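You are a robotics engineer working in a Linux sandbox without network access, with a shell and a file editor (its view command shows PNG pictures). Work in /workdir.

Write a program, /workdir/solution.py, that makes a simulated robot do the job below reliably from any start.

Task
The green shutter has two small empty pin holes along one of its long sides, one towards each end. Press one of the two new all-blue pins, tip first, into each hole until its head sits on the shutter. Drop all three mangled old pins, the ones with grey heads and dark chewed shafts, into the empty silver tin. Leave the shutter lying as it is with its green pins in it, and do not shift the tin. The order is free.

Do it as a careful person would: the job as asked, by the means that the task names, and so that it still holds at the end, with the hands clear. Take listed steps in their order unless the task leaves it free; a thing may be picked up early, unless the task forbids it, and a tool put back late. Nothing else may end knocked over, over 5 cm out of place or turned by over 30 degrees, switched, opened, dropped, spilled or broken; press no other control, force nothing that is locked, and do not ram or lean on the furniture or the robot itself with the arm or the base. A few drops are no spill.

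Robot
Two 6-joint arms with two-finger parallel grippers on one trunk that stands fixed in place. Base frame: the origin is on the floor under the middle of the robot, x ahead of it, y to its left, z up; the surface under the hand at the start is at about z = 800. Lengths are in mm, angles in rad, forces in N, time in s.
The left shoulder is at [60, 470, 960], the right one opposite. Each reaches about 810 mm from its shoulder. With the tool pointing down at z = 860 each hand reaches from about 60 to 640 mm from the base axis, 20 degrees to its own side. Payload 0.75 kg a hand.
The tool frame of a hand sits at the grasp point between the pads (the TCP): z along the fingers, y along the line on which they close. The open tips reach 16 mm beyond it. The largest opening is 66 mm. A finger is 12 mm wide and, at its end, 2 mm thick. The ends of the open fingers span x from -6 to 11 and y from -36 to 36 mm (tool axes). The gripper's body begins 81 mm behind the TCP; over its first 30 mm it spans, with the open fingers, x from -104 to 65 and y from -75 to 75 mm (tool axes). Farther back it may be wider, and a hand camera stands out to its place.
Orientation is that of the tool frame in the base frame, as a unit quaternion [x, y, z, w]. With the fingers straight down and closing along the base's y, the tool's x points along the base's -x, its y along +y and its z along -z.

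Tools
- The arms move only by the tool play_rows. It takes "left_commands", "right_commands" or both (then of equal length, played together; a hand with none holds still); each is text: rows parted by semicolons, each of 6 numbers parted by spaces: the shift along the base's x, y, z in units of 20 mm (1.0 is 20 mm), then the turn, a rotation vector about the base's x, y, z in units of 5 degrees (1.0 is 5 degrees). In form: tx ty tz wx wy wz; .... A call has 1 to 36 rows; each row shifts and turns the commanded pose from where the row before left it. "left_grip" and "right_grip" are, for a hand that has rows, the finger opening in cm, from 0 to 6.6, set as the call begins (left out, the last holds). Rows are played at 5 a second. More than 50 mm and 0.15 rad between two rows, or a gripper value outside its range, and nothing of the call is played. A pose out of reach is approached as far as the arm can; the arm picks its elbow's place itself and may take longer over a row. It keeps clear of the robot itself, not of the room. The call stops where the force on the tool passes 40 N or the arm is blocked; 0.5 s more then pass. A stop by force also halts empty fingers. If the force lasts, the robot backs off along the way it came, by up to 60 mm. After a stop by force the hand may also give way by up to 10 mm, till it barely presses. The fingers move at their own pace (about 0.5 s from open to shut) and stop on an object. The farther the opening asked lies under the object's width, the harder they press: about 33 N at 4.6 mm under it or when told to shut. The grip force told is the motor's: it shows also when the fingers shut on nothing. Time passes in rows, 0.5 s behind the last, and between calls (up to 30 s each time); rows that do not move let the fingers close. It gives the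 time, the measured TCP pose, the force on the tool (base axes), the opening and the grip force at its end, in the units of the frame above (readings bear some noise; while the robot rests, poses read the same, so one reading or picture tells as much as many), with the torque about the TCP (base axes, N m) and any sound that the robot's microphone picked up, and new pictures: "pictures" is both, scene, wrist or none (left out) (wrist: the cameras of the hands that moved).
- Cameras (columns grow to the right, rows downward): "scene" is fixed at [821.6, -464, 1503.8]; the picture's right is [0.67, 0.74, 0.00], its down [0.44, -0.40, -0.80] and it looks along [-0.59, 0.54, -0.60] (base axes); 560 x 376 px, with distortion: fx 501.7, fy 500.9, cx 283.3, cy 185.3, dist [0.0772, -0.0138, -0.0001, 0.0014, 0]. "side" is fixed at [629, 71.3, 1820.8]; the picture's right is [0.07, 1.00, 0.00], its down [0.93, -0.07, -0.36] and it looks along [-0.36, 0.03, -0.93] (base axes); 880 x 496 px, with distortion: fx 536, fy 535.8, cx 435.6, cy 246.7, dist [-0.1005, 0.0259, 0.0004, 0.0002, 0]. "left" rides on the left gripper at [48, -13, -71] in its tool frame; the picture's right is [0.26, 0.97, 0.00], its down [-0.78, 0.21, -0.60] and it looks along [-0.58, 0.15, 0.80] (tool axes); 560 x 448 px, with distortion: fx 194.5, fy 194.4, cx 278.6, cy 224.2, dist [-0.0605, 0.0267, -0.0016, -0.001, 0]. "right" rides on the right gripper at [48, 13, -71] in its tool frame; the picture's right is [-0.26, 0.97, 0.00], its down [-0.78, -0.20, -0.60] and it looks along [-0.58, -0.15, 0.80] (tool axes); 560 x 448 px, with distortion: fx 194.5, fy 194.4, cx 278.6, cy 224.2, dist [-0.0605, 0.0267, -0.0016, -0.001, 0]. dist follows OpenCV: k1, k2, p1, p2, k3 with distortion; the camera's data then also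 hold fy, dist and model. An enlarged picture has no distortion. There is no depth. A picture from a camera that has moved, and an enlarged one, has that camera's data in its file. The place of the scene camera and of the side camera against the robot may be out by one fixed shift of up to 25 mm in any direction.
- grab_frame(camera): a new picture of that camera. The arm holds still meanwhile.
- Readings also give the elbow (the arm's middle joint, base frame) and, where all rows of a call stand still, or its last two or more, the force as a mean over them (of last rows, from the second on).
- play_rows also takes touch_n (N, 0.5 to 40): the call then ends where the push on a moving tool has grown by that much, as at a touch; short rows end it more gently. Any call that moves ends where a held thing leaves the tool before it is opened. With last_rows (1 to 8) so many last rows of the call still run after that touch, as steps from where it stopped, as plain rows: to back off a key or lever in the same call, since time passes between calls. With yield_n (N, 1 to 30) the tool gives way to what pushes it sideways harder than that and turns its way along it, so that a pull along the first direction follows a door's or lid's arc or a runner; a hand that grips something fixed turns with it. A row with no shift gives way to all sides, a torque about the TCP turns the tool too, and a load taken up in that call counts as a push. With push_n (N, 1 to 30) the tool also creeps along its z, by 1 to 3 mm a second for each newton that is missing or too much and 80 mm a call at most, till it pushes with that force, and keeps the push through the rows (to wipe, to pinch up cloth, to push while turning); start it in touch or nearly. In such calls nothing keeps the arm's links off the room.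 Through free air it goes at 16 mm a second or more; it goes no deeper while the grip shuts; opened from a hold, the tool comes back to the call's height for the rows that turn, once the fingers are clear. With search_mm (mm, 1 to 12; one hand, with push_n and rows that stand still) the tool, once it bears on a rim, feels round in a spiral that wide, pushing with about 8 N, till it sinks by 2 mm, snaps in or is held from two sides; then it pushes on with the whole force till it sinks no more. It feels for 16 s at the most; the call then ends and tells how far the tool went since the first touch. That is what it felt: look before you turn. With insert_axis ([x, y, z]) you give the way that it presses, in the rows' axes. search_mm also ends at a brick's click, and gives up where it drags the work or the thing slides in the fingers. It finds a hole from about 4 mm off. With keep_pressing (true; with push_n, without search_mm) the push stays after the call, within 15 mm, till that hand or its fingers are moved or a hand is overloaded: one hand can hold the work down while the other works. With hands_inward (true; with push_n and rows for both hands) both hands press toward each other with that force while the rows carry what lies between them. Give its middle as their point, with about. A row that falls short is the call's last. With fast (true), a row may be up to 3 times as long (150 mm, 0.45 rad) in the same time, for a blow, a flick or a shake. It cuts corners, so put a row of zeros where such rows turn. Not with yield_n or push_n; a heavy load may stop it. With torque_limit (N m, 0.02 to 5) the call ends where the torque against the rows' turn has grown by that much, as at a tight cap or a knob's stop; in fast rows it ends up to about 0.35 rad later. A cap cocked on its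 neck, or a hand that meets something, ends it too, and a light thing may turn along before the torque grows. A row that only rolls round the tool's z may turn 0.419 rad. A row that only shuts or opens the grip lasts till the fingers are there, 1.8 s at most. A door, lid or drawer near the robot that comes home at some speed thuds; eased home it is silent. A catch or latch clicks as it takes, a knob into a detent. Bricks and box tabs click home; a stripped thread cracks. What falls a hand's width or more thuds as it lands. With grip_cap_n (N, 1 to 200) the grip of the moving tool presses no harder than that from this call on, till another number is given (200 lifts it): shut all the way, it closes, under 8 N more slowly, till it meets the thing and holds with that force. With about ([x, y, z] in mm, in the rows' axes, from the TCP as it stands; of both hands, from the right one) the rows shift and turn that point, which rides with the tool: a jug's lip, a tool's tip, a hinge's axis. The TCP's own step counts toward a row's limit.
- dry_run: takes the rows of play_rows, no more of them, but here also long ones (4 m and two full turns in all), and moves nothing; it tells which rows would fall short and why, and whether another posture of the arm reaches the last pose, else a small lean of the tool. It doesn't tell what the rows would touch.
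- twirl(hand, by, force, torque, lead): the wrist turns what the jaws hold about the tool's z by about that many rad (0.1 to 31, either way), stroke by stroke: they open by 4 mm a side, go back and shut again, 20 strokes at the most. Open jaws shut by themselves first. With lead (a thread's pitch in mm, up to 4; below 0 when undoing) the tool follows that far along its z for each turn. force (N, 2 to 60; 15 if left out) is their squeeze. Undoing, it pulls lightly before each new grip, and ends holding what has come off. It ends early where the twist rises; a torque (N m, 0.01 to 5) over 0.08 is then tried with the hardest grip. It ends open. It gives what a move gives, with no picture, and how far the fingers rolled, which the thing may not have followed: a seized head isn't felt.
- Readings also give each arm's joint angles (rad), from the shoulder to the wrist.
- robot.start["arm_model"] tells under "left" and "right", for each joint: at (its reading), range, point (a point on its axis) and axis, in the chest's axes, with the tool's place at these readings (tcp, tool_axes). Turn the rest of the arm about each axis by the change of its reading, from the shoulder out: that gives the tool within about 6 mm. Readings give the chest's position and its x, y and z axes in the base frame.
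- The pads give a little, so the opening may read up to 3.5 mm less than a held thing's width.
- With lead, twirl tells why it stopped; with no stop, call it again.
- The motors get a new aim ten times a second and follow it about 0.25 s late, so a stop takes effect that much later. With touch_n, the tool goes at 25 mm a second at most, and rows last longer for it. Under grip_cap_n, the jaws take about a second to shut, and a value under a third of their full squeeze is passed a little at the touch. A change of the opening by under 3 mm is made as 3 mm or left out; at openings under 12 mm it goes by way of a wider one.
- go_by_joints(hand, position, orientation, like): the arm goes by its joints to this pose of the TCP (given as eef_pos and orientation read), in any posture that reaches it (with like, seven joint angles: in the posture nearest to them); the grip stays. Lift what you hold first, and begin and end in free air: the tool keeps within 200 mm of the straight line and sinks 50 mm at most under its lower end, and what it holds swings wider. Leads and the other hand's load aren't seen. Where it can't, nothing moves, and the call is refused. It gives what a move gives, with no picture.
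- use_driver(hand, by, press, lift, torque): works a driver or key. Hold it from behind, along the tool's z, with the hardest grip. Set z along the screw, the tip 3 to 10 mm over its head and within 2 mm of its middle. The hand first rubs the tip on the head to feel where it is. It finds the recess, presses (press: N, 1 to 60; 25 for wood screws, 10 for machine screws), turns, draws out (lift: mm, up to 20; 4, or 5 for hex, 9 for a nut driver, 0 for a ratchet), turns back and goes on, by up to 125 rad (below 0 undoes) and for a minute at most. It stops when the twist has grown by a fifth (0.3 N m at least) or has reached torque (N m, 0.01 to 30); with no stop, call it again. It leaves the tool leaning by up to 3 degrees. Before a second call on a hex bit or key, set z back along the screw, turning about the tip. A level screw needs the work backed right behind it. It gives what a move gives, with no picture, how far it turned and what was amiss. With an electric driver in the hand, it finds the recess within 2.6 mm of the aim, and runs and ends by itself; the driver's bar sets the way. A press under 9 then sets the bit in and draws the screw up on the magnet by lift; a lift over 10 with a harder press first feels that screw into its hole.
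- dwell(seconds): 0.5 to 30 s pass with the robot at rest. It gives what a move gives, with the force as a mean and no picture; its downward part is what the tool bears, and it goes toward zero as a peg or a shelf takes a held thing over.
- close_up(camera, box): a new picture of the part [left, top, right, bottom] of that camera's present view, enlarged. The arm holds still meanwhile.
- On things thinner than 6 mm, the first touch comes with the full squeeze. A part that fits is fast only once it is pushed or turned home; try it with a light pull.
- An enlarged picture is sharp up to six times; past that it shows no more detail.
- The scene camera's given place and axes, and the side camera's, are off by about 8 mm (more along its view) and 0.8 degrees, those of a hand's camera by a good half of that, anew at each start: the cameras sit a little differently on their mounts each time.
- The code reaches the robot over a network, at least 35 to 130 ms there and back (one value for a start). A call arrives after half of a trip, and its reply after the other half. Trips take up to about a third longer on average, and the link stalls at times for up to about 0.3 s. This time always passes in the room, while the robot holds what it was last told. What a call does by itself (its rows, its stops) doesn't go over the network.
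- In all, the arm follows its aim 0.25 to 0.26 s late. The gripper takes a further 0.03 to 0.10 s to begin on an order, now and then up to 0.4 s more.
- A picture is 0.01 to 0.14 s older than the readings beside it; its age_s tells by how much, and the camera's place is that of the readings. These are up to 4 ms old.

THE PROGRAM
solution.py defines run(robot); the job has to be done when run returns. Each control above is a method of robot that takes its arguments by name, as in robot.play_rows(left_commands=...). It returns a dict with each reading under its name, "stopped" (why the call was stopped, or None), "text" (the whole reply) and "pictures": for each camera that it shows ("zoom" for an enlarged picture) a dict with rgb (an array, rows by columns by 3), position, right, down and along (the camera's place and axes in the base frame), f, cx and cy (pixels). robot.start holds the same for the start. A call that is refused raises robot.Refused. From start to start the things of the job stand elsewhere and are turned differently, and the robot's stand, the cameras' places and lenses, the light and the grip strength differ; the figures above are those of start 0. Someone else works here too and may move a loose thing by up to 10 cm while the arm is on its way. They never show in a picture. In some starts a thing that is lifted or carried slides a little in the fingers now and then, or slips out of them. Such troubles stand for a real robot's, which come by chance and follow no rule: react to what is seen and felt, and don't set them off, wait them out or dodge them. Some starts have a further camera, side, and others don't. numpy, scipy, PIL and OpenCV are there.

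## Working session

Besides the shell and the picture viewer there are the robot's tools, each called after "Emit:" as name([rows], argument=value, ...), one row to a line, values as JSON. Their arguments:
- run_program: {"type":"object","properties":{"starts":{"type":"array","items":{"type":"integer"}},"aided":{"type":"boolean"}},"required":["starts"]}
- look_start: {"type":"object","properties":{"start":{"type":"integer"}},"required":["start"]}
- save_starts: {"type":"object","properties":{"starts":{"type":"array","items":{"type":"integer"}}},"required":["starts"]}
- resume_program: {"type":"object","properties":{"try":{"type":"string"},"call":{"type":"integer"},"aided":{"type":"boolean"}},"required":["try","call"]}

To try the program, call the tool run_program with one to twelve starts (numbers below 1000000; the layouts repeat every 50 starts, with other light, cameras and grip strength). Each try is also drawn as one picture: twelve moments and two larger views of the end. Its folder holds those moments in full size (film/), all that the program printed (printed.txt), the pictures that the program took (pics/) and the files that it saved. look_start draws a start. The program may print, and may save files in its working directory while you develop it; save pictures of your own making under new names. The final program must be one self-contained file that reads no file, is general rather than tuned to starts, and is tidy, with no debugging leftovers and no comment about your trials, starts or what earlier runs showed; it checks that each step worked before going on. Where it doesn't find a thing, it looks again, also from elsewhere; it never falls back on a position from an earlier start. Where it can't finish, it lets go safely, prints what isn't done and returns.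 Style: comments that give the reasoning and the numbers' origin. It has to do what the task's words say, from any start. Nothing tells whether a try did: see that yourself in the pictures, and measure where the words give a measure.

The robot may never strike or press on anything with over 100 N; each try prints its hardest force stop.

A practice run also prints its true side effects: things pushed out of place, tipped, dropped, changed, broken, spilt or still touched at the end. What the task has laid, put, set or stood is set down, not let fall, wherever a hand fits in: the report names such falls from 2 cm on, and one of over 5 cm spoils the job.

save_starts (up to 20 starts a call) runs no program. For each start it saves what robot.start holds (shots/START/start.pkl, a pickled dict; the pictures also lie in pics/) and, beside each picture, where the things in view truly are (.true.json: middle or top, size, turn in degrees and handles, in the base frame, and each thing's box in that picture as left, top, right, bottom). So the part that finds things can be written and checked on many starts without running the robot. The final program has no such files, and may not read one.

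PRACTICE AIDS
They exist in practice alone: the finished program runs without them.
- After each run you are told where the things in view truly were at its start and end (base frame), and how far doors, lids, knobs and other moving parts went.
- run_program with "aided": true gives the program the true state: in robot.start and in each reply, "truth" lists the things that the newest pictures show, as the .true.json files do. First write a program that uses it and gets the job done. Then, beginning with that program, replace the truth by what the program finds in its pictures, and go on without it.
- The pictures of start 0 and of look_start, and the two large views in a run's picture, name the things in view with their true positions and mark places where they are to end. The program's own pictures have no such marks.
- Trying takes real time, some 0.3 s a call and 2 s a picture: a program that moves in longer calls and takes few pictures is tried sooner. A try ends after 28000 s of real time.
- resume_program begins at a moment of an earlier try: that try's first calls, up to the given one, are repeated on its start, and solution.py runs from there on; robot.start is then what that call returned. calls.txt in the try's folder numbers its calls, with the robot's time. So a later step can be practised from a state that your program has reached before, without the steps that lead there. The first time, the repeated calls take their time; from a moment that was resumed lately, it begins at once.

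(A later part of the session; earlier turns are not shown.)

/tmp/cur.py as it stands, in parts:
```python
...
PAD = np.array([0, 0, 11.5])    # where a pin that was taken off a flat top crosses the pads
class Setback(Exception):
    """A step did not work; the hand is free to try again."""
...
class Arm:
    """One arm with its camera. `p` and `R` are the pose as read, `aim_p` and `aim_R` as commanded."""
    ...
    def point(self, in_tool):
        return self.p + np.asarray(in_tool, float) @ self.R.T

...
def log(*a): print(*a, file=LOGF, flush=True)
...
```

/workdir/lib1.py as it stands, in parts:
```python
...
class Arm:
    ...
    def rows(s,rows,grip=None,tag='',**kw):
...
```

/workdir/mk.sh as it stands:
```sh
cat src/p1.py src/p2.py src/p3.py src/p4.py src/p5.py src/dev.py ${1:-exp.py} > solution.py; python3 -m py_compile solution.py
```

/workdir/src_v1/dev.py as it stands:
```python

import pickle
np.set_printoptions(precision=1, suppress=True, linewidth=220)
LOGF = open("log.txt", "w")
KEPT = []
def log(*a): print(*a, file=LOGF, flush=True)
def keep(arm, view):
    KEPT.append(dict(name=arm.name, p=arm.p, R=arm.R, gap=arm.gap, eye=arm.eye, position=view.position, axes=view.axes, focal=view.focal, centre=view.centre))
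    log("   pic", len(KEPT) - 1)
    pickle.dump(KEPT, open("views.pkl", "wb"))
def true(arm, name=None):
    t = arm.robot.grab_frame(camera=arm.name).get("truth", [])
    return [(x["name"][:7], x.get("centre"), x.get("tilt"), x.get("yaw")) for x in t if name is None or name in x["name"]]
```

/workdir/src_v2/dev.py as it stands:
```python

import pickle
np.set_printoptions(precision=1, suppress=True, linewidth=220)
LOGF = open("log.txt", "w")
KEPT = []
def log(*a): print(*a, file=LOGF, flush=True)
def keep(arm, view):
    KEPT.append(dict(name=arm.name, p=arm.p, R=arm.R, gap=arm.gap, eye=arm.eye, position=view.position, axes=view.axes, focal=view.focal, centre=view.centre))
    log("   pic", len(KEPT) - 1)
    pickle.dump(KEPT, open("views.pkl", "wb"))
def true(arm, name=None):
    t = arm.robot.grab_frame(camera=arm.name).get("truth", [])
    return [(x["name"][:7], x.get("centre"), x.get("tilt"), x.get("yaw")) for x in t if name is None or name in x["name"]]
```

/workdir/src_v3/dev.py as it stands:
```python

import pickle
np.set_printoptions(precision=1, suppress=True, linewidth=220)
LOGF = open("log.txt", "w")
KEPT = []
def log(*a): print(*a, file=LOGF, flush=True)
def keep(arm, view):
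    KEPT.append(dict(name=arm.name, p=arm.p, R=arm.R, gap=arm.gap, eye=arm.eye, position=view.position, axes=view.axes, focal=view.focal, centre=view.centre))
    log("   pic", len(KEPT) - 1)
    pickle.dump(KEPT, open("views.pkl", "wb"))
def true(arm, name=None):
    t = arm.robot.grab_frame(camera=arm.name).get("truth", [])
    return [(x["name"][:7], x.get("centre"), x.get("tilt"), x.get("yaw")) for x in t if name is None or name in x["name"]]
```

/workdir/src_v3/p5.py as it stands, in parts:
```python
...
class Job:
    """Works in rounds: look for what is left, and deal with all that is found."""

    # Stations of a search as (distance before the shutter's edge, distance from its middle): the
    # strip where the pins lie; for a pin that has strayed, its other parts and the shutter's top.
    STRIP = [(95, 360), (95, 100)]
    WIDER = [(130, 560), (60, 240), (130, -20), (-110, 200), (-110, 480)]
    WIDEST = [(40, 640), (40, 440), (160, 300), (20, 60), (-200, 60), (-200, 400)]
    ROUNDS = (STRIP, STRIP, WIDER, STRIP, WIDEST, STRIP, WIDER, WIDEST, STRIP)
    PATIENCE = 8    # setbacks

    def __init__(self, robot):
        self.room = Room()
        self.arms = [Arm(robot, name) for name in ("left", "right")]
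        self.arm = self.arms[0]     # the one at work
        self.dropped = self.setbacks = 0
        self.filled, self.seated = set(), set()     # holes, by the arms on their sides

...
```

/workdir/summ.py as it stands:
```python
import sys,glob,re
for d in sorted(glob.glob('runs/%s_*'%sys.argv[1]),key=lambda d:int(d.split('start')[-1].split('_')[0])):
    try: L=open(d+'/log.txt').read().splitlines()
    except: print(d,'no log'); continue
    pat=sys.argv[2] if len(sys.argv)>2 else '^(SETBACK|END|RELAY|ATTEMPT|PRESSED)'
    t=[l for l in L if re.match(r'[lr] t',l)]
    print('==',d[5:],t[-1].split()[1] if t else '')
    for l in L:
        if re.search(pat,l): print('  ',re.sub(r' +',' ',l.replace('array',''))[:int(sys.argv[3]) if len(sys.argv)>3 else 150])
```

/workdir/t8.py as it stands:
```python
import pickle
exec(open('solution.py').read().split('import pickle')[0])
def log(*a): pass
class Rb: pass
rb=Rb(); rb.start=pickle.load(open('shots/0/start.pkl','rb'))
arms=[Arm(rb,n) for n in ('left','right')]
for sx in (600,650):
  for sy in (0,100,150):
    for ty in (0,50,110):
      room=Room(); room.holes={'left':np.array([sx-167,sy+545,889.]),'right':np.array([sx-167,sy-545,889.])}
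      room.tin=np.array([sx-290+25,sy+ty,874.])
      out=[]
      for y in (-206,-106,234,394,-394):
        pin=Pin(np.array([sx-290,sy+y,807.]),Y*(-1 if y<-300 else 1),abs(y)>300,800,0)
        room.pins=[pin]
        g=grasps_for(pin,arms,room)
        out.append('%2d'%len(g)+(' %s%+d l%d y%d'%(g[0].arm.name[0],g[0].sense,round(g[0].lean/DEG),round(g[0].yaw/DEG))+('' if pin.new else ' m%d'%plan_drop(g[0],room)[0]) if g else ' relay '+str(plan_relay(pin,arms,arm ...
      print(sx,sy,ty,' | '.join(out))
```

```bash
cd /workdir && sh mk.sh && sed -i "s/' m%d'%plan_drop(g\[0\],room)\[0\]/' m%d s%d'%(plan_drop(g[0],room)[0],np.degrees(np.arcsin(-(plan_drop(g[0],room)[2]@g[0].axis())[2])))/" t8.py && time python3 t8.py
```

```text
600 0 0 10 r+1 l20 y0 m-25 s48 |  7 r+1 l20 y0 m-25 s48 | 10 l+1 l20 y0 m-25 s48 |  2 l+1 l35 y0 |  2 r+1 l35 y0
600 0 50 10 r+1 l20 y0 m-25 s48 |  7 r+1 l20 y0 m-25 s48 | 10 l-1 l20 y0 m-25 s46 |  2 l+1 l35 y0 |  2 r+1 l35 y0
600 0 110  8 r+1 l20 y0 m-30 s53 |  8 r+1 l20 y0 m-30 s53 |  7 l-1 l20 y0 m-25 s46 |  2 l+1 l35 y0 |  2 r+1 l35 y0
600 100 0  7 r+1 l20 y0 m-30 s53 |  5 r+1 l20 y0 m-30 s53 | 10 l+1 l20 y0 m-25 s48 |  2 l+1 l35 y0 |  2 r+1 l35 y0
600 100 50  8 r+1 l10 y0 m-30 s53 |  4 r+1 l10 y0 m-30 s53 | 10 l-1 l20 y0 m-25 s46 |  2 l+1 l35 y0 |  2 r+1 l35 y0
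600 100 110  3 l-1 l20 y10 m-25 s46 |  4 l-1 l20 y0 m-25 s46 |  7 l-1 l20 y0 m-25 s46 |  2 l+1 l35 y0 |  2 r+1 l35 y0
600 150 0  5 r+1 l10 y0 m-30 s53 |  4 l-1 l10 y0 m-25 s45 | 10 l+1 l20 y0 m-25 s48 |  2 l+1 l35 y0 |  2 r+1 l35 y0
600 150 50  4 l-1 l20 y0 m-25 s46 |  3 l-1 l10 y0 m-25 s45 | 10 l-1 l20 y0 m-25 s46 |  2 l+1 l35 y0 |  2 r+1 l35 y0
600 150 110  4 l-1 l20 y0 m-25 s46 |  5 l-1 l20 y0 m-25 s46 |  7 l-1 l20 y0 m-25 s46 |  2 l+1 l35 y0 |  2 r+1 l35 y0
650 0 0 10 r+1 l20 y0 m-25 s48 |  7 r+1 l20 y0 m-25 s48 | 10 l+1 l20 y0 m-25 s48 |  2 l+1 l35 y0 |  2 r+1 l35 y0
650 0 50  9 r+1 l20 y0 m-25 s48 |  6 r+1 l20 y0 m-25 s48 | 10 l-1 l20 y0 m-25 s46 |  2 l+1 l35 y0 |  2 r+1 l35 y0
650 0 110  5 r-1 l20 y0 m-32 s55 |  6 r+1 l10 y0 m-30 s53 |  7 l-1 l20 y0 m-25 s46 |  2 l+1 l35 y0 |  2 r+1 l35 y0
650 100 0  6 r+1 l20 y0 m-35 s58 |  4 r+1 l20 y0 m-35 s58 | 10 l+1 l20 y0 m-25 s48 |  2 l+1 l35 y0 |  2 r+1 l35 y0
650 100 50  5 r-1 l10 y0 m-32 s55 |  2 l-1 l10 y0 m-25 s45 | 10 l-1 l20 y0 m-25 s46 |  2 l+1 l35 y0 |  2 r+1 l35 y0
650 100 110  2 l-1 l35 y0 m-25 s46 |  3 l-1 l20 y0 m-25 s46 |  7 l-1 l20 y0 m-25 s46 |  2 l+1 l35 y0 |  2 r+1 l35 y0
650 150 0  5 l-1 l20 y0 m-25 s46 |  2 l-1 l10 y0 m-25 s45 | 10 l+1 l20 y0 m-25 s48 |  2 l+1 l35 y0 |  2 r+1 l35 y0
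650 150 50  3 l-1 l20 y0 m-25 s46 |  2 l-1 l10 y0 m-25 s45 | 10 l-1 l20 y0 m-25 s46 |  2 l+1 l35 y0 |  2 r+1 l35 y0
650 150 110  3 l-1 l20 y0 m-25 s46 |  4 l-1 l20 y0 m-25 s46 |  7 l-1 l20 y0 m-25 s46 |  2 l+1 l35 y0 |  2 r+1 l35 y0
real	0m8.723s
user	0m8.482s
sys	0m0.141s
```

```bash
cd /workdir && cat > exp_slip.py <<'E'

_run, _play, _pick = run, Arm.play, pick
SLIP = dict(picks=0, left=None)
def pick(grasp, pin, room):
    SLIP["left"] = SLIP["plan"].get(SLIP["picks"]); SLIP["picks"] += 1
    _pick(grasp, pin, room)
def play(self, rows, grip=None):
    if self.pin is not None and SLIP["left"] is not None and grip is None:
        if len(rows) > SLIP["left"]:
            n, SLIP["left"] = SLIP["left"], None
            if n: _play(self, rows[:n])
            log("SLIP at", self.point(PAD), bool(self.pin.new))
            _play(self, [np.zeros(6)] * 3, 24)
            _play(self, [np.zeros(6)] * 3, 0)
            self.aim_p, self.aim_R = self.p, self.R
            raise Setback("slipped")
        SLIP["left"] -= len(rows)
    _play(self, rows, grip)
Arm.play = play
def run(robot):
    rng = np.random.default_rng(int(abs(robot.start["left_eef_pos"][0]) * 10))
    SLIP["plan"] = {int(rng.integers(0, 3)): int(rng.integers(4, 40)), int(rng.integers(3, 5)): int(rng.integers(4, 40))}
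    log("SLIPS", SLIP["plan"])
    _run(robot)
E
sed -i 's/PATIENCE = 8 /PATIENCE = 12 /' src/p5.py; sh mk.sh exp_slip.py
```

```text
(no output)
```

Emit:
run_program(starts=[27,28,29,50,51,52,53,54])

```text
start 27: the program ran to its end; ended at 653 s after 455 calls; force stops 0; side effects: none; picture: runs/025_start27/film.png
truly, at the start (base frame, mm): green shutter middle [600.0, 100.0, 876.0], turned 0.0 degrees; mangled pin middle [311.0, -6.0, 806.0], turned 0.0 degrees; scrap tin middle [336.0, 129.0, 837.0], turned 10.0 degrees; mangled pin middle [309.0, 334.0, 806.0], turned 0.0 degrees; mangled pin middle [310.0, -106.0, 806.0], turned 1.0 degrees; new shutter pin middle [310.0, -294.0, 807.0], turned 1.0 degrees; new shutter pin middle [310.0, 494.0, 807.0], turned -179.0 degrees
truly, at the end (base frame, mm): green shutter middle [600.0, 100.0, 876.0], turned 0.0 degrees; mangled pin middle [321.0, 128.0, 810.0], turned 8.0 degrees; scrap tin middle [336.0, 129.0, 837.0], turned 10.0 degrees; mangled pin middle [356.0, 144.0, 819.0], turned 58.0 degrees; mangled pin middle [325.0, 145.0, 817.0], turned 111.0 degrees; new shutter pin middle [433.0, 645.0, 855.0], turned -113.0 degrees; new shutter pin middle [432.0, -445.0, 855.0], turned -32.0 degrees; pine batten middle [600.0, 600.0, 832.0], turned -90.0 degrees
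truly, parts that move: top oak drawer slides from 0 (shut) to 396 (open) mm: 0 at the start, 0 to 0 on the way, 0 at the end; second oak drawer slides from 0 (shut) to 396 (open) mm: 0 at the start, 0 to 0 on the way, 0 at the end; left cupboard door turns from 0 (shut) to 100 (open) degrees: 0 at the start, 0 to 0 on the way, 0 at the end; right cupboard door turns from 0 (shut) to 100 (open) degrees: 0 at the start, 0 to 0 on the way, 0 at the end

start 28: the program ran to its end; ended at 691 s after 474 calls; force stops 2, the hardest at 40 N; side effects: none; picture: runs/025_start28/film.png
truly, at the start (base frame, mm): green shutter middle [600.0, 150.0, 876.0], turned 0.0 degrees; mangled pin middle [311.0, 44.0, 806.0], turned 0.0 degrees; scrap tin middle [325.0, 268.0, 837.0], turned -12.0 degrees; mangled pin middle [309.0, 384.0, 806.0], turned 0.0 degrees; mangled pin middle [310.0, -56.0, 806.0], turned 1.0 degrees; pine batten middle [600.0, -350.0, 832.0], turned -90.0 degrees; new shutter pin middle [310.0, -244.0, 807.0], turned 1.0 degrees; top oak drawer middle [502.0, -371.0, 702.0], slid to 0.0 (shut 0.0, open 396.0); new shutter pin middle [310.0, 544.0, 807.0], turned -179.0 degrees; old shutter pin middle [767.0, -395.0, 855.0], turned 0.0 degrees
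truly, at the end (base frame, mm): green shutter middle [600.0, 150.0, 876.0], turned 0.0 degrees; mangled pin middle [350.0, 275.0, 810.0], turned -28.0 degrees; scrap tin middle [325.0, 268.0, 837.0], turned -12.0 degrees; mangled pin middle [330.0, 276.0, 810.0], turned -131.0 degrees; mangled pin middle [322.0, 258.0, 810.0], turned -148.0 degrees; new shutter pin middle [433.0, 695.0, 855.0], turned 156.0 degrees; new shutter pin middle [432.0, -395.0, 855.0], turned -17.0 degrees; pine batten middle [600.0, 650.0, 832.0], turned -90.0 degrees
truly, parts that move: top oak drawer slides from 0 (shut) to 396 (open) mm: 0 at the start, 0 to 0 on the way, 0 at the end; second oak drawer slides from 0 (shut) to 396 (open) mm: 0 at the start, 0 to 0 on the way, 0 at the end; left cupboard door turns from 0 (shut) to 100 (open) degrees: 0 at the start, 0 to 0 on the way, 0 at the end; right cupboard door turns from 0 (shut) to 100 (open) degrees: 0 at the start, 0 to 0 on the way, 0 at the end

start 29: the program ran to its end; ended at 744 s after 508 calls; force stops 0; side effects: none; picture: runs/025_start29/film.png
truly, at the start (base frame, mm): green shutter middle [600.0, 100.0, 876.0], turned 0.0 degrees; mangled pin middle [311.0, -6.0, 806.0], turned 0.0 degrees; scrap tin middle [322.0, 220.0, 837.0], turned -80.0 degrees; mangled pin middle [309.0, 334.0, 806.0], turned 0.0 degrees; mangled pin middle [310.0, -106.0, 806.0], turned 1.0 degrees; new shutter pin middle [310.0, 494.0, 807.0], turned -179.0 degrees; new shutter pin middle [310.0, -294.0, 807.0], turned 1.0 degrees; pine batten middle [600.0, 600.0, 832.0], turned -90.0 degrees
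truly, at the end (base frame, mm): green shutter middle [600.0, 100.0, 876.0], turned 0.0 degrees; mangled pin middle [414.0, 203.0, 806.0], turned 3.0 degrees; scrap tin middle [322.0, 220.0, 837.0], turned -79.0 degrees; mangled pin middle [331.0, 219.0, 810.0], turned -138.0 degrees; mangled pin middle [310.0, 215.0, 810.0], turned -137.0 degrees; new shutter pin middle [433.0, 644.0, 855.0], turned -65.0 degrees; new shutter pin middle [434.0, -446.0, 855.0], turned -23.0 degrees; pine batten middle [600.0, 600.0, 832.0], turned -90.0 degrees
truly, parts that move: top oak drawer slides from 0 (shut) to 396 (open) mm: 0 at the start, 0 to 0 on the way, 0 at the end; second oak drawer slides from 0 (shut) to 396 (open) mm: 0 at the start, 0 to 0 on the way, 0 at the end; left cupboard door turns from 0 (shut) to 100 (open) degrees: 0 at the start, 0 to 0 on the way, 0 at the end; right cupboard door turns from 0 (shut) to 100 (open) degrees: 0 at the start, 0 to 0 on the way, 0 at the end
Not done: 1 of the old pins not known to be in the tin

start 50: the program ran to its end; ended at 702 s after 488 calls; force stops 0; side effects: none; picture: runs/025_start50/film.png
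truly, at the start (base frame, mm): green shutter middle [600.0, 50.0, 876.0], turned 0.0 degrees; mangled pin middle [311.0, -56.0, 806.0], turned 0.0 degrees; scrap tin middle [306.0, 81.0, 837.0], turned -126.0 degrees; mangled pin middle [309.0, 284.0, 806.0], turned 0.0 degrees; mangled pin middle [310.0, -156.0, 806.0], turned 1.0 degrees; new shutter pin middle [310.0, 444.0, 807.0], turned -179.0 degrees; new shutter pin middle [310.0, -344.0, 807.0], turned 1.0 degrees
truly, at the end (base frame, mm): green shutter middle [600.0, 50.0, 876.0], turned 0.0 degrees; mangled pin middle [308.0, 85.0, 817.0], turned 129.0 degrees; scrap tin middle [306.0, 81.0, 837.0], turned -126.0 degrees; mangled pin middle [313.0, 83.0, 810.0], turned 94.0 degrees; mangled pin middle [296.0, 93.0, 815.0], turned 157.0 degrees; new shutter pin middle [433.0, 594.0, 855.0], turned -116.0 degrees; new shutter pin middle [432.0, -496.0, 855.0], turned -17.0 degrees; pine batten middle [600.0, 550.0, 832.0], turned -90.0 degrees; pine batten middle [600.0, -450.0, 832.0], turned -90.0 degrees
truly, parts that move: top oak drawer slides from 0 (shut) to 396 (open) mm: 0 at the start, 0 to 0 on the way, 0 at the end; second oak drawer slides from 0 (shut) to 396 (open) mm: 0 at the start, 0 to 0 on the way, 0 at the end; left cupboard door turns from 0 (shut) to 100 (open) degrees: 0 at the start, 0 to 0 on the way, 0 at the end; right cupboard door turns from 0 (shut) to 100 (open) degrees: 0 at the start, 0 to 0 on the way, 0 at the end

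start 51: the program ran to its end; ended at 739 s after 537 calls; force stops 0; side effects: none; picture: runs/025_start51/film.png
truly, at the start (base frame, mm): green shutter middle [600.0, 100.0, 876.0], turned 0.0 degrees; mangled pin middle [311.0, -6.0, 806.0], turned 0.0 degrees; scrap tin middle [321.0, 134.0, 837.0], turned -142.0 degrees; mangled pin middle [309.0, 334.0, 806.0], turned 0.0 degrees; mangled pin middle [310.0, -106.0, 806.0], turned 1.0 degrees; new shutter pin middle [310.0, -294.0, 807.0], turned 1.0 degrees; new shutter pin middle [310.0, 494.0, 807.0], turned -179.0 degrees
truly, at the end (base frame, mm): green shutter middle [599.0, 100.0, 876.0], turned 0.0 degrees; mangled pin middle [313.0, 131.0, 816.0], turned -39.0 degrees; scrap tin middle [321.0, 133.0, 837.0], turned -143.0 degrees; mangled pin middle [318.0, 141.0, 810.0], turned 25.0 degrees; mangled pin middle [297.0, 132.0, 819.0], turned 177.0 degrees; new shutter pin middle [387.0, 544.0, 807.0], turned 17.0 degrees; new shutter pin middle [432.0, -445.0, 855.0], turned -24.0 degrees; pine batten middle [600.0, 600.0, 832.0], turned -90.0 degrees
truly, parts that move: top oak drawer slides from 0 (shut) to 396 (open) mm: 0 at the start, 0 to 0 on the way, 0 at the end; second oak drawer slides from 0 (shut) to 396 (open) mm: 0 at the start, 0 to 0 on the way, 0 at the end; left cupboard door turns from 0 (shut) to 100 (open) degrees: 0 at the start, 0 to 0 on the way, 0 at the end; right cupboard door turns from 0 (shut) to 100 (open) degrees: 0 at the start, 0 to 0 on the way, 0 at the end
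Not done: 1 of the old pins not known to be in the tin
Not done: no pin in the left hole

start 52: the program ran to its end; ended at 869 s after 612 calls; force stops 0; side effects: none; picture: runs/025_start52/film.png
truly, at the start (base frame, mm): green shutter middle [600.0, 150.0, 876.0], turned 0.0 degrees; mangled pin middle [311.0, 44.0, 806.0], turned 0.0 degrees; scrap tin middle [326.0, 167.0, 837.0], turned 103.0 degrees; mangled pin middle [309.0, 384.0, 806.0], turned 0.0 degrees; mangled pin middle [310.0, -56.0, 806.0], turned 1.0 degrees; new shutter pin middle [310.0, -244.0, 807.0], turned 1.0 degrees; new shutter pin middle [310.0, 544.0, 807.0], turned -179.0 degrees
truly, at the end (base frame, mm): green shutter middle [601.0, 150.0, 876.0], turned 0.0 degrees; mangled pin middle [331.0, 167.0, 816.0], turned -166.0 degrees; scrap tin middle [326.0, 167.0, 837.0], turned 103.0 degrees; mangled pin middle [345.0, 157.0, 810.0], turned 142.0 degrees; mangled pin middle [308.0, 185.0, 816.0], turned -96.0 degrees; new shutter pin middle [448.0, 704.0, 894.0], turned -65.0 degrees; new shutter pin middle [434.0, -396.0, 855.0], turned -21.0 degrees; pine batten middle [600.0, 650.0, 832.0], turned -90.0 degrees
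truly, parts that move: top oak drawer slides from 0 (shut) to 396 (open) mm: 0 at the start, 0 to 0 on the way, 0 at the end; second oak drawer slides from 0 (shut) to 396 (open) mm: 0 at the start, 0 to 0 on the way, 0 at the end; left cupboard door turns from 0 (shut) to 100 (open) degrees: 0 at the start, 0 to 0 on the way, 0 at the end; right cupboard door turns from 0 (shut) to 100 (open) degrees: 0 at the start, 0 to 0 on the way, 0 at the end
Not done: 1 of the old pins not known to be in the tin
Not done: no pin in the left hole

start 53: the program ran to its end; ended at 746 s after 537 calls; force stops 0; side effects: none; picture: runs/025_start53/film.png
truly, at the start (base frame, mm): green shutter middle [600.0, 100.0, 876.0], turned 0.0 degrees; mangled pin middle [311.0, -6.0, 806.0], turned 0.0 degrees; scrap tin middle [319.0, 152.0, 837.0], turned -1.0 degrees; mangled pin middle [309.0, 334.0, 806.0], turned 0.0 degrees; mangled pin middle [310.0, -106.0, 806.0], turned 1.0 degrees; new shutter pin middle [310.0, -294.0, 807.0], turned 1.0 degrees; new shutter pin middle [310.0, 494.0, 807.0], turned -179.0 degrees
truly, at the end (base frame, mm): green shutter middle [600.0, 100.0, 876.0], turned 0.0 degrees; mangled pin middle [335.0, 162.0, 810.0], turned 27.0 degrees; scrap tin middle [319.0, 152.0, 837.0], turned -1.0 degrees; mangled pin middle [309.0, 154.0, 810.0], turned -135.0 degrees; mangled pin middle [349.0, 175.0, 842.0], turned -19.0 degrees; new shutter pin middle [433.0, 645.0, 855.0], turned 106.0 degrees; new shutter pin middle [432.0, -445.0, 855.0], turned -17.0 degrees; pine batten middle [600.0, 600.0, 832.0], turned -90.0 degrees
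truly, parts that move: top oak drawer slides from 0 (shut) to 396 (open) mm: 0 at the start, 0 to 0 on the way, 0 at the end; second oak drawer slides from 0 (shut) to 396 (open) mm: 0 at the start, 0 to 0 on the way, 0 at the end; left cupboard door turns from 0 (shut) to 100 (open) degrees: 0 at the start, 0 to 0 on the way, 0 at the end; right cupboard door turns from 0 (shut) to 100 (open) degrees: 0 at the start, 0 to 0 on the way, 0 at the end

start 54: the program ran to its end; ended at 753 s after 518 calls; force stops 0; side effects: none; picture: runs/025_start54/film.png
truly, at the start (base frame, mm): green shutter middle [600.0, 100.0, 876.0], turned 0.0 degrees; mangled pin middle [311.0, -6.0, 806.0], turned 0.0 degrees; scrap tin middle [310.0, 147.0, 837.0], turned 21.0 degrees; mangled pin middle [309.0, 334.0, 806.0], turned 0.0 degrees; mangled pin middle [310.0, -106.0, 806.0], turned 1.0 degrees; new shutter pin middle [310.0, -294.0, 807.0], turned 1.0 degrees; new shutter pin middle [310.0, 494.0, 807.0], turned -179.0 degrees
truly, at the end (base frame, mm): green shutter middle [600.0, 100.0, 876.0], turned 0.0 degrees; mangled pin middle [306.0, 156.0, 810.0], turned -15.0 degrees; scrap tin middle [310.0, 147.0, 837.0], turned 21.0 degrees; mangled pin middle [296.0, 131.0, 818.0], turned 43.0 degrees; mangled pin middle [311.0, 147.0, 810.0], turned -23.0 degrees; new shutter pin middle [433.0, 644.0, 855.0], turned -55.0 degrees; new shutter pin middle [433.0, -446.0, 855.0], turned -28.0 degrees; pine batten middle [600.0, 600.0, 832.0], turned -90.0 degrees
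truly, parts that move: top oak drawer slides from 0 (shut) to 396 (open) mm: 0 at the start, 0 to 0 on the way, 0 at the end; second oak drawer slides from 0 (shut) to 396 (open) mm: 0 at the start, 0 to 0 on the way, 0 at the end; left cupboard door turns from 0 (shut) to 100 (open) degrees: 0 at the start, 0 to 0 on the way, 0 at the end; right cupboard door turns from 0 (shut) to 100 (open) degrees: 0 at the start, 0 to 0 on the way, 0 at the end
```

```bash
cd /workdir && python3 summ.py 025 '^(SLIP at|SETBACK|END|RELAY|ROOM|PIN)' 190
```

```text
== 025_start27 t652.5
   ROOM 0 [333.7 124.4 874. ] [(([ 308.1, -292.5, 807. ]), -88, True), (([ 301.1, -105.5, 807. ]), 92, False), (([311.1, 490.6, 807. ]), 92, True), (([310.7, -13.6, 807. ]), 92, False), (([298.
   PIN [298.7 328.4 807. ] False left 1 20.0 0.0
   SLIP at [327. 208.9 908.1] False
   SETBACK slipped
   PIN [310.7 -13.6 807. ] False right 1 20.0 0.0
   PIN [ 301.1 -105.5 807. ] False right 1 20.0 0.0
   PIN [ 308.1 -292.5 807. ] True right 1 35.0 0.0
   PIN [311.1 490.6 807. ] True left 1 35.0 0.0
   SLIP at [416.4 639.9 971.9] True
   SETBACK slipped
   PIN [312.7 491.7 807. ] True left 1 35.0 0.0
   SETBACK pin has moved
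   PIN [322.5 526.2 807.9] True left 1 31.0 0.0
   ROOM 1 [340.4 128. 883.4] [(([320.1, 254.1, 807. ]), -96, False)]
   PIN [320.1 254.1 807. ] False left 1 20.0 0.0
   ROOM 2 [334.5 126.5 881. ] []
   END []
== 025_start28 t690.6
   ROOM 0 [331. 276. 874.] [(([ 302.6, -241.6, 807. ]), -92, True), (([308.6, -53.6, 807. ]), 88, False), (([310.7, 386.6, 807. ]), 92, False), (([314.7, 546.6, 807. ]), 88, True), (([314., 57.
   PIN [310.7 386.6 807. ] False left -1 20.0 0.0
   PIN [314. 57. 807.] False left -1 20.0 0.0
   PIN [308.6 -53.6 807. ] False left -1 20.0 0.0
   SLIP at [306.9 -39.5 826.5] False
   SETBACK slipped
   PIN [314.7 546.6 807. ] True left 1 35.0 0.0
   SETBACK stopped in row 1 (left hand): the force on the tool passed its limit at 40 N (the readings are from after the stop); the commanded pose is now the measured one
   SLIP at [319.6 542.7 865.5] True
   SETBACK slipped
   PIN [ 302.6 -241.6 807. ] True right 1 35.0 0.0
   ROOM 1 [326.7 271.9 876.2] [(([331.8, 545.3, 807. ]), 104, True), (([298.9, -44.4, 807. ]), 96, False)]
   PIN [298.9 -44.4 807. ] False left -1 20.0 0.0
   RELAY [331.8 545.3 807. ] ('left', -1, 20.0, np.float64(0.0), ([316.5, 564.8, 807. ]))
   SETBACK stopped in row 1 (left hand): the force on the tool passed its limit at 40 N (the readings are from after the stop); the commanded pose is now the measured one
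   PIN [316.3 544.8 807. ] True left 1 31.0 0.0
   ROOM 2 [326.1 271.9 876. ] []
   END []
== 025_start29 t743.5
   ROOM 0 [330.4 217.6 874. ] [(([ 312.8, -112.8, 807. ]), 92, False), (([ 315.8, -299.8, 807. ]), -88, True), (([312.9, 336.8, 807. ]), 92, False), (([314.9, 496.8, 807. ]), 88, True), (([318.
   PIN [312.9 336.8 807. ] False left -1 20.0 0.0
   PIN [318.4 -13.4 807. ] False left -1 20.0 0.0
   SLIP at [310.6 187.5 934.3] False
   SETBACK slipped
   PIN [ 312.8 -112.8 807. ] False left -1 35.0 0.0
   PIN [314.9 496.8 807. ] True left 1 35.0 0.0
   SLIP at [314.3 503.2 869.5] True
   SETBACK slipped
   PIN [ 315.8 -299.8 807. ] True right 1 35.0 0.0
   ROOM 1 [331.7 215.6 874. ] [(([317. , 504.2, 807. ]), 96, True), (([424.7, 196.6, 807. ]), 96, False)]
   RELAY [424.7 196.6 807. ] None
   PIN [317. 504.2 807. ] True left 1 35.0 -10.0
   RELAY [424.7 196.6 807. ] None
   RELAY [424.7 196.6 807. ] None
   ROOM 2 [331.7 215.6 874. ] [(([420.6, 201.2, 807. ]), 96, False)]
   RELAY [420.6 201.2 807. ] None
   RELAY [420.6 201.2 807. ] None
   RELAY [420.6 201.2 807. ] None
   ROOM 3 [331.7 215.6 874. ] []
   ROOM 4 [331.7 215.6 874. ] []
   ROOM 5 [331.7 215.6 874. ] []
   ROOM 6 [331.7 215.6 874. ] [(([419.6, 202. , 807. ]), 96, False)]
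   RELAY [419.6 202. 807. ] None
   RELAY [419.6 202. 807. ] None
   RELAY [419.6 202. 807. ] None
   ROOM 7 [331.7 215.6 874. ] [(([422.8, 198.8, 807. ]), 96, False)]
   RELAY [422.8 198.8 807. ] None
   RELAY [422.8 198.8 807. ] None
   RELAY [422.8 198.8 807. ] None
   ROOM 8 [331.7 215.6 874. ] []
   END ['1 of the old pins not known to be in the tin']
== 025_start50 t702.1
   ROOM 0 [308.4 87. 874. ] [(([ 310. , -343.4, 807. ]), -92, True), (([ 310.6, -157.3, 807. ]), 92, False), (([309.6, -56.3, 807. ]), 92, False), (([306. , 288.3, 807. ]), 88, False), (([315. 
   PIN [306. 288.3 807. ] False left 1 20.0 0.0
   PIN [309.6 -56.3 807. ] False right 1 20.0 0.0
   SLIP at [307.6 -55.2 853.6] False
   SETBACK slipped
   PIN [ 310.6 -157.3 807. ] False right 1 20.0 0.0
   PIN [ 310. -343.4 807. ] True right 1 35.0 0.0
   PIN [315. 447.3 807. ] True left 1 35.0 0.0
   SLIP at [430.9 608.5 956.8] True
   SETBACK slipped
   PIN [319.4 441.3 807. ] True left 1 35.0 0.0
   ROOM 1 [306.7 81.7 880.1] [(([313.2, -55.8, 807. ]), 108, False)]
   PIN [313.2 -55.8 807. ] False right 1 20.0 0.0
   ROOM 2 [306.9 81.8 880.3] []
   END []
== 025_start51 t739.3
   ROOM 0 [316.4 141.9 874. ] [(([ 308.6, -290.7, 807. ]), -92, True), (([ 313.6, -103.7, 807. ]), 88, False), (([310.7, 489.3, 807. ]), 92, True), (([311.4, 5.9, 807. ]), 96, False), (([287.4,
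   PIN [287.4 343.9 807. ] False left 1 20.0 0.0
   SLIP at [322.8 136.1 908. ] False
   SETBACK slipped
   PIN [311.4 5.9 807. ] False right 1 20.0 0.0
   PIN [ 313.6 -103.7 807. ] False right 1 20.0 0.0
   PIN [ 308.6 -290.7 807. ] True right 1 35.0 0.0
   PIN [310.7 489.3 807. ] True left 1 35.0 -10.0
   SLIP at [361.7 581.5 914.9] True
   SETBACK slipped
   ROOM 1 [316.8 141.7 874. ] [(([383.7, 544.3, 807. ]), 112, True)]
   RELAY [383.7 544.3 807. ] None
   RELAY [383.7 544.3 807. ] None
   RELAY [383.7 544.3 807. ] None
   ROOM 2 [316.8 141.7 874. ] [(([366.3, 545.9, 807. ]), 112, True)]
   RELAY [366.3 545.9 807. ] None
   RELAY [366.3 545.9 807. ] None
   RELAY [366.3 545.9 807. ] None
   ROOM 3 [316.9 142. 874. ] [(([383.8, 544.5, 807. ]), 112, True)]
   RELAY [383.8 544.5 807. ] None
   RELAY [383.8 544.5 807. ] None
   RELAY [383.8 544.5 807. ] None
   ROOM 4 [316.9 142. 874. ] [(([395. , 541.9, 807. ]), 112, True)]
   RELAY [395. 541.9 807. ] None
   RELAY [395. 541.9 807. ] None
   RELAY [395. 541.9 807. ] None
   ROOM 5 [316.9 142. 874. ] [(([382.7, 544. , 807. ]), 112, True)]
   RELAY [382.7 544. 807. ] None
   RELAY [382.7 544. 807. ] None
   RELAY [382.7 544. 807. ] None
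   ROOM 6 [316.9 142. 874. ] [(([366.4, 548.3, 807. ]), 112, True)]
   RELAY [366.4 548.3 807. ] None
   RELAY [366.4 548.3 807. ] None
   RELAY [366.4 548.3 807. ] None
   ROOM 7 [316.9 142. 874. ] [(([394.5, 544.9, 807. ]), 112, True)]
   RELAY [394.5 544.9 807. ] None
   RELAY [394.5 544.9 807. ] None
   RELAY [394.5 544.9 807. ] None
   ROOM 8 [316.9 142. 874. ] [(([383.7, 544.5, 807. ]), 112, True)]
   RELAY [383.7 544.5 807. ] None
   RELAY [383.7 544.5 807. ] None
   RELAY [383.7 544.5 807. ] None
   END ['1 of the old pins not known to be in the tin', 'no pin in the left hole']
== 025_start52 t868.5
   ROOM 0 [318.4 162. 874. ] [(([305.2, 43.6, 807. ]), 92, False), (([307.2, -56.4, 807. ]), 92, False), (([ 313.2, -242.4, 807. ]), -88, True), (([313.7, 543.9, 807. ]), 88, True), (([304.4, 3
   PIN [304.4 379. 807. ] False left 1 20.0 0.0
   SLIP at [324.4 166.9 916.7] False
   SETBACK slipped
   PIN [305.2 43.6 807. ] False left -1 10.0 0.0
   PIN [307.2 -56.4 807. ] False right 1 10.0 0.0
   PIN [ 313.2 -242.4 807. ] True right 1 35.0 0.0
   PIN [313.7 543.9 807. ] True left 1 35.0 0.0
   SLIP at [418.8 692. 961.1] True
   SETBACK slipped
   SETBACK no hole found
   ROOM 1 [328.4 166.2 879.2] []
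   SETBACK no hole found
   ROOM 2 [328.4 166.2 879.2] []
   SETBACK no hole found
   ROOM 3 [328.4 166.2 879.2] []
   SETBACK no hole found
   ROOM 4 [328.4 166.2 879.2] []
   SETBACK no hole found
   ROOM 5 [328.4 166.2 879.2] []
   SETBACK no hole found
   ROOM 6 [328.4 166.2 879.2] []
   SETBACK no hole found
   ROOM 7 [328.4 166.2 879.2] []
   SETBACK no hole found
   ROOM 8 [328.4 166.2 879.2] []
   END ['1 of the old pins not known to be in the tin', 'no pin in the left hole']
== 025_start53 t745.6
   ROOM 0 [312.4 162.2 874. ] [(([ 310.5, -295. , 807. ]), -88, True), (([ 295.5, -108. , 807. ]), 96, False), (([315.4, 330.6, 807. ]), 92, False), (([310.4, 489.6, 807. ]), 92, True), (([305.
   PIN [315.4 330.6 807. ] False left -1 20.0 0.0
   PIN [305.4 9.2 807. ] False right 1 10.0 0.0
   SLIP at [311.3 63.1 895.1] False
   SETBACK slipped
   PIN [ 295.5 -108. 807. ] False right -1 20.0 10.0
   PIN [ 310.5 -295. 807. ] True right 1 35.0 0.0
   PIN [310.4 489.6 807. ] True left 1 35.0 0.0
   SLIP at [341.7 556. 902.8] True
   SETBACK slipped
   ROOM 1 [313.1 162.7 874. ] [(([352.7, 537.9, 807. ]), 144, True), (([320.1, 59.7, 807. ]), 164, False)]
   PIN [320.1 59.7 807. ] False left -1 20.0 22.0
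   RELAY [352.7 537.9 807. ] ('left', -1, 20.0, np.float64(0.0), ([313.1, 510.7, 807. ]))
   PIN [313.1 510.7 807. ] True left 1 31.0 0.0
   ROOM 2 [321.9 159.7 877.6] []
   END []
== 025_start54 t752.6
   ROOM 0 [319.2 150.6 874. ] [(([ 317.1, -299.2, 807. ]), -88, True), (([ 309.1, -111.2, 807. ]), 92, False), (([319.2, 335.3, 807. ]), 96, False), (([312.2, 496.3, 807. ]), 92, True), (([328.
   PIN [319.2 335.3 807. ] False left -1 20.0 0.0
   SLIP at [308.8 272.5 890.8] False
   SETBACK slipped
   PIN [328.2 -0.4 807. ] False right 1 10.0 0.0
   PIN [ 309.1 -111.2 807. ] False right -1 20.0 10.0
   PIN [ 317.1 -299.2 807. ] True right 1 35.0 0.0
   PIN [312.2 496.3 807. ] True left 1 35.0 0.0
   SLIP at [342.5 538.8 900.7] True
   SETBACK slipped
   ROOM 1 [318.2 150.7 874. ] [(([337.8, 518.9, 807. ]), 120, True), (([315.2, 258.7, 807. ]), 52, False)]
   PIN [315.2 258.7 807. ] False left -1 10.0 10.0
   RELAY [337.8 518.9 807. ] ('left', -1, 20.0, np.float64(0.0), ([312.1, 509.3, 807. ]))
   PIN [312.1 509.3 807. ] True left 1 31.0 0.0
   ROOM 2 [307. 147.9 879.8] []
   END []
```

```bash
cd /workdir && grep -n -B14 -A6 'SETBACK stopped' runs/025_start28/log.txt | grep -v ' pic ' | cut -c1-190; grep -n -A3 'ROOM 2' runs/025_start52/log.txt | head -3; awk '/ROOM 1/,/ROOM 2/' runs/025_start52/log.txt | cut -c1-150 | grep -v '^. t' | tr '\n' ';' | sed 's/  */ /g' | cut -c1-2500
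```

```text
199-l t215.8 n3 is [314.9 535.3 833.9] lag [ -2.7   7.3 -31. ] [-2.9 -1.4 -0.7] F [-0.2 -1.3  7.5] gap 32.0  
200-l t217.0 n3 is [314.8 535.  831.1] lag [ -2.6   7.6 -30.2] [-2.8 -1.4 -0.8] F [ 1.2 -0.9  6.6] gap 32.0  
201-l t218.2 n3 is [314.2 534.6 829.3] lag [ -2.    8.  -30.4] [-2.9 -1.4 -1. ] F [1.8 0.2 7. ] gap 32.0  
202-l t219.4 n3 is [314.7 534.7 827.2] lag [ -2.5   7.9 -30.3] [-2.9 -1.5 -0.9] F [ 1.4 -0.3  6.7] gap 32.0  
203-l t220.6 n3 is [314.7 534.8 825.8] lag [ -2.5   7.8 -30.9] [-2.8 -1.4 -0.8] F [ 1.2 -1.   6.4] gap 32.0  
204-l t221.8 n3 is [314.8 534.7 823.3] lag [ -2.6   7.9 -30.4] [-2.9 -1.5 -0.9] F [0.7 0.5 7.1] gap 32.0  
205-l t223.0 n3 is [315.2 534.6 821.6] lag [ -3.    8.  -30.7] [-2.9 -1.4 -0.7] F [ 1.6 -2.7  6.3] gap 32.0  
206-l t224.2 n3 is [314.9 534.8 820.1] lag [ -2.7   7.8 -31.2] [-2.8 -1.3 -0.9] F [ 2.9 -0.6  7.4] gap 32.0  
207-l t225.3 n3 is [315.2 534.8 817.5] lag [ -3.    7.8 -30.6] [-2.9 -1.4 -0.7] F [-0.3 -2.5  9.5] gap 32.0  
208-l t226.5 n3 is [315.4 534.9 817.4] lag [ -3.2   7.7 -32.5] [-2.9 -1.3 -0.6] F [ 0.9 -4.5 12.8] gap 32.4  
209-l t227.7 n3 is [315.7 535.  817.4] lag [ -3.5   7.6 -34.5] [-3.  -1.  -0.7] F [-4.2 -3.9 24.2] gap 33.0  
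210-l t228.7 n2 is [315.2 534.8 817.3] lag [ -3.    7.8 -29.4] [-3.1 -1.5 -0.3] F [ 3.2 -3.3  8. ] gap 31.8  
211-   grasp error [-2.7  2.9  4. ]
212-l t229.5 n4 is [311.7 535.5 816.8] lag [  0.5   7.1 -28.9] [-3.2 -2.  -0.6] F [ 0.  -4.4 10.2] gap 6.8 stopped in row 1 (left hand): the force on the tool passed its limit at 40 N (the r
213:SETBACK stopped in row 1 (left hand): the force on the tool passed its limit at 40 N (the readings are from after the stop); the commanded pose is now the measured one
214-l t233.5 n17 is [309.8 534.9 938.1] lag [1.9 0.6 5.9] [-0.3 -1.3  0. ] F [  1.7  -0.2 -11.5] gap 7.6  
215-l t235.3 n6 is [318.3 535.7 880.5] lag [-1.6  1.5 -4. ] [0.  0.8 0.2] F [ 1.3 -2.   8.1] gap 7.6  
216-l t236.1 n1 is [319.4 536.1 874.9] lag [-2.7  1.1 -4.7] [0.  0.8 0.2] F [ 0.7 -2.4  6.7] gap 7.6  
217-SLIP at [319.6 542.7 865.5] True
218-l t237.9 n3 is [319.1 536.  874.5] lag [-2.4  1.2 -4.3] [0.2 0.7 0.1] F [-1.5 -0.7 -0.5] gap 23.6  
219-l t239.3 n3 is [319.1 535.9 874.3] lag [-2.4  1.3 -4.1] [0.3 0.8 0.1] F [ 2.8 -1.9 -0.7] gap 0.0  
--
433-l t461.8 n4 is [324.4 545.4 833. ] lag [ 0.3 -1.7  0.3] [-0.1  0.  -0.1] F [2.  1.5 7.9] gap 32.0  
434-l t463.0 n3 is [324.  545.4 831.3] lag [ 0.7 -1.7  0. ] [-0.  -0.2  0.1] F [-0.3  0.2  6.2] gap 32.0  
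435-l t464.2 n3 is [324.3 545.3 828.7] lag [ 0.4 -1.6  0.6] [-0.1 -0.  -0.1] F [1.4 1.6 6.2] gap 32.0  
436-l t465.4 n3 is [324.  545.2 827.2] lag [ 0.7 -1.5  0.1] [-0.1 -0.2  0. ] F [ 0.4 -0.1  7.2] gap 32.0  
437-l t466.6 n3 is [324.4 545.4 826.1] lag [ 0.3 -1.7 -0.8] [-0.1 -0.  -0.1] F [0.7 1.9 7.1] gap 32.0  
438-l t467.8 n3 is [324.2 545.5 823.7] lag [ 0.5 -1.8 -0.4] [ 0.   0.1 -0.1] F [1.9 1.3 7.6] gap 32.0  
439-l t468.9 n3 is [324.3 545.7 821.7] lag [ 0.4 -2.  -0.4] [-0.1 -0.  -0.1] F [1.2 1.1 7.2] gap 32.0  
440-l t470.1 n3 is [324.  545.3 820.3] lag [ 0.7 -1.6 -1. ] [-0.1 -0.  -0.1] F [1.2 1.8 7.7] gap 32.0  
441-l t471.3 n3 is [324.1 545.2 817.8] lag [ 0.6 -1.5 -0.5] [-0.1 -0.   0. ] F [2.7 0.7 6.9] gap 32.0  
442-l t472.5 n3 is [324.2 545.6 816.9] lag [ 0.5 -1.9 -1.6] [-0.1 -0.   0. ] F [ 1.1  0.7 10. ] gap 32.2  
443-l t473.7 n3 is [324.5 545.7 816.7] lag [ 0.2 -2.  -3.4] [-0.1  0.1 -0. ] F [ 0.3  3.8 16.7] gap 32.6  
444-l t474.7 n2 is [324.1 545.6 816.8] lag [ 0.6 -1.9  1.5] [ 0.1 -0.  -0.1] F [3.7 2.4 5.7] gap 31.8  
445-   grasp error [-2.1  0.2 -0.2]
446-l t475.5 n4 is [321.  544.4 816.5] lag [ 3.7 -0.7  1.8] [ 0.4 -0.5  0. ] F [0.1 2.8 9.3] gap 6.8 stopped in row 1 (left hand): the force on the tool passed its limit at 40 N (the reading
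447:SETBACK stopped in row 1 (left hand): the force on the tool passed its limit at 40 N (the readings are from after the stop); the commanded pose is now the measured one
448-l t479.5 n17 is [319.6 544.4 937. ] lag [1.4 0.  7. ] [ 0.7 -1.4  0. ] F [  1.9   1.4 -10.3] gap 8.6  
449-l t481.3 n6 is [318.5 549.8 883. ] lag [-2.2 -2.  -5.1] [-0.1  0.6 -0.1] F [0.7 0.7 7.7] gap 8.6  
450-l t482.9 n5 is [318.2 550.3 857.7] lag [-1.9 -2.5 -4.8] [-0.4  0.5 -0.1] F [1.  1.5 5.8] gap 8.6  
451-l t484.1 n3 is [318.4 550.3 855.1] lag [-2.1 -2.5 -4.2] [-0.2  0.5 -0.1] F [-1.   1.5  7. ] gap 8.6  
452-l t485.3 n3 is [318.9 550.3 853.6] lag [-2.6 -2.5 -4.7] [-0.2  0.5 -0.2] F [0.5 2.7 6.1] gap 8.6  
453-l t486.5 n3 is [318.1 549.7 850.8] lag [-1.8 -1.9 -3.9] [-0.2  0.5 -0.3] F [0.4 2.2 6.4] gap 8.6  
490:ROOM 2 [328.4 166.2 879.2] []
491-r t503.8 n27 is [ 258.2 -579.  1067.9] lag [ 1.8 -1.  -7.9] [-1.7  0.2  0.1] F [-7.7  6.2 -6.3] gap 0.0  
492-l t505.1 n4 is [ 259.1  582.8 1018.6] lag [ 0.9 -2.8 41.4] [-0.3 -0.4  0.2] F [-3.5 -2.7 -0.6] gap 65.5  
ROOM 1 [328.4 166.2 879.2] []; pic 66; pic 67; eye [ 42.6 -13.3 -75.6] [0.] 65.5; pic 68; pic 69; pic 70; pic 71; pic 72; pic 73; pic 74; pic 75; pic 76; pic 77; pic 78; pic 79; pic 80; pic 81;SETBACK no hole found; pic 82; pic 83; tin [343.2 760. 874. ] 0.18; tin [343.2 760. 874. ] 0.22; pic 84; pic 85; tin [323.6 164.2 874. ] 0.23; tin [330.6 575.2 874. ] 0.12; pic 86; pic 87; tin [320.5 160.9 874. ] 0.60; tin [319.5 162.9 874. ] 0.68; pic 88; pic 89; tin [ 302.7 -608.5 874. ] 0.18; tin [ 201.7 -317.5 874. ] 0.17; pic 90; pic 91; tin [ 347. -220.1 874. ] 0.11; tin [321. 162.9 874. ] 0.23;ROOM 2 [328.4 166.2 879.2] [];
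```

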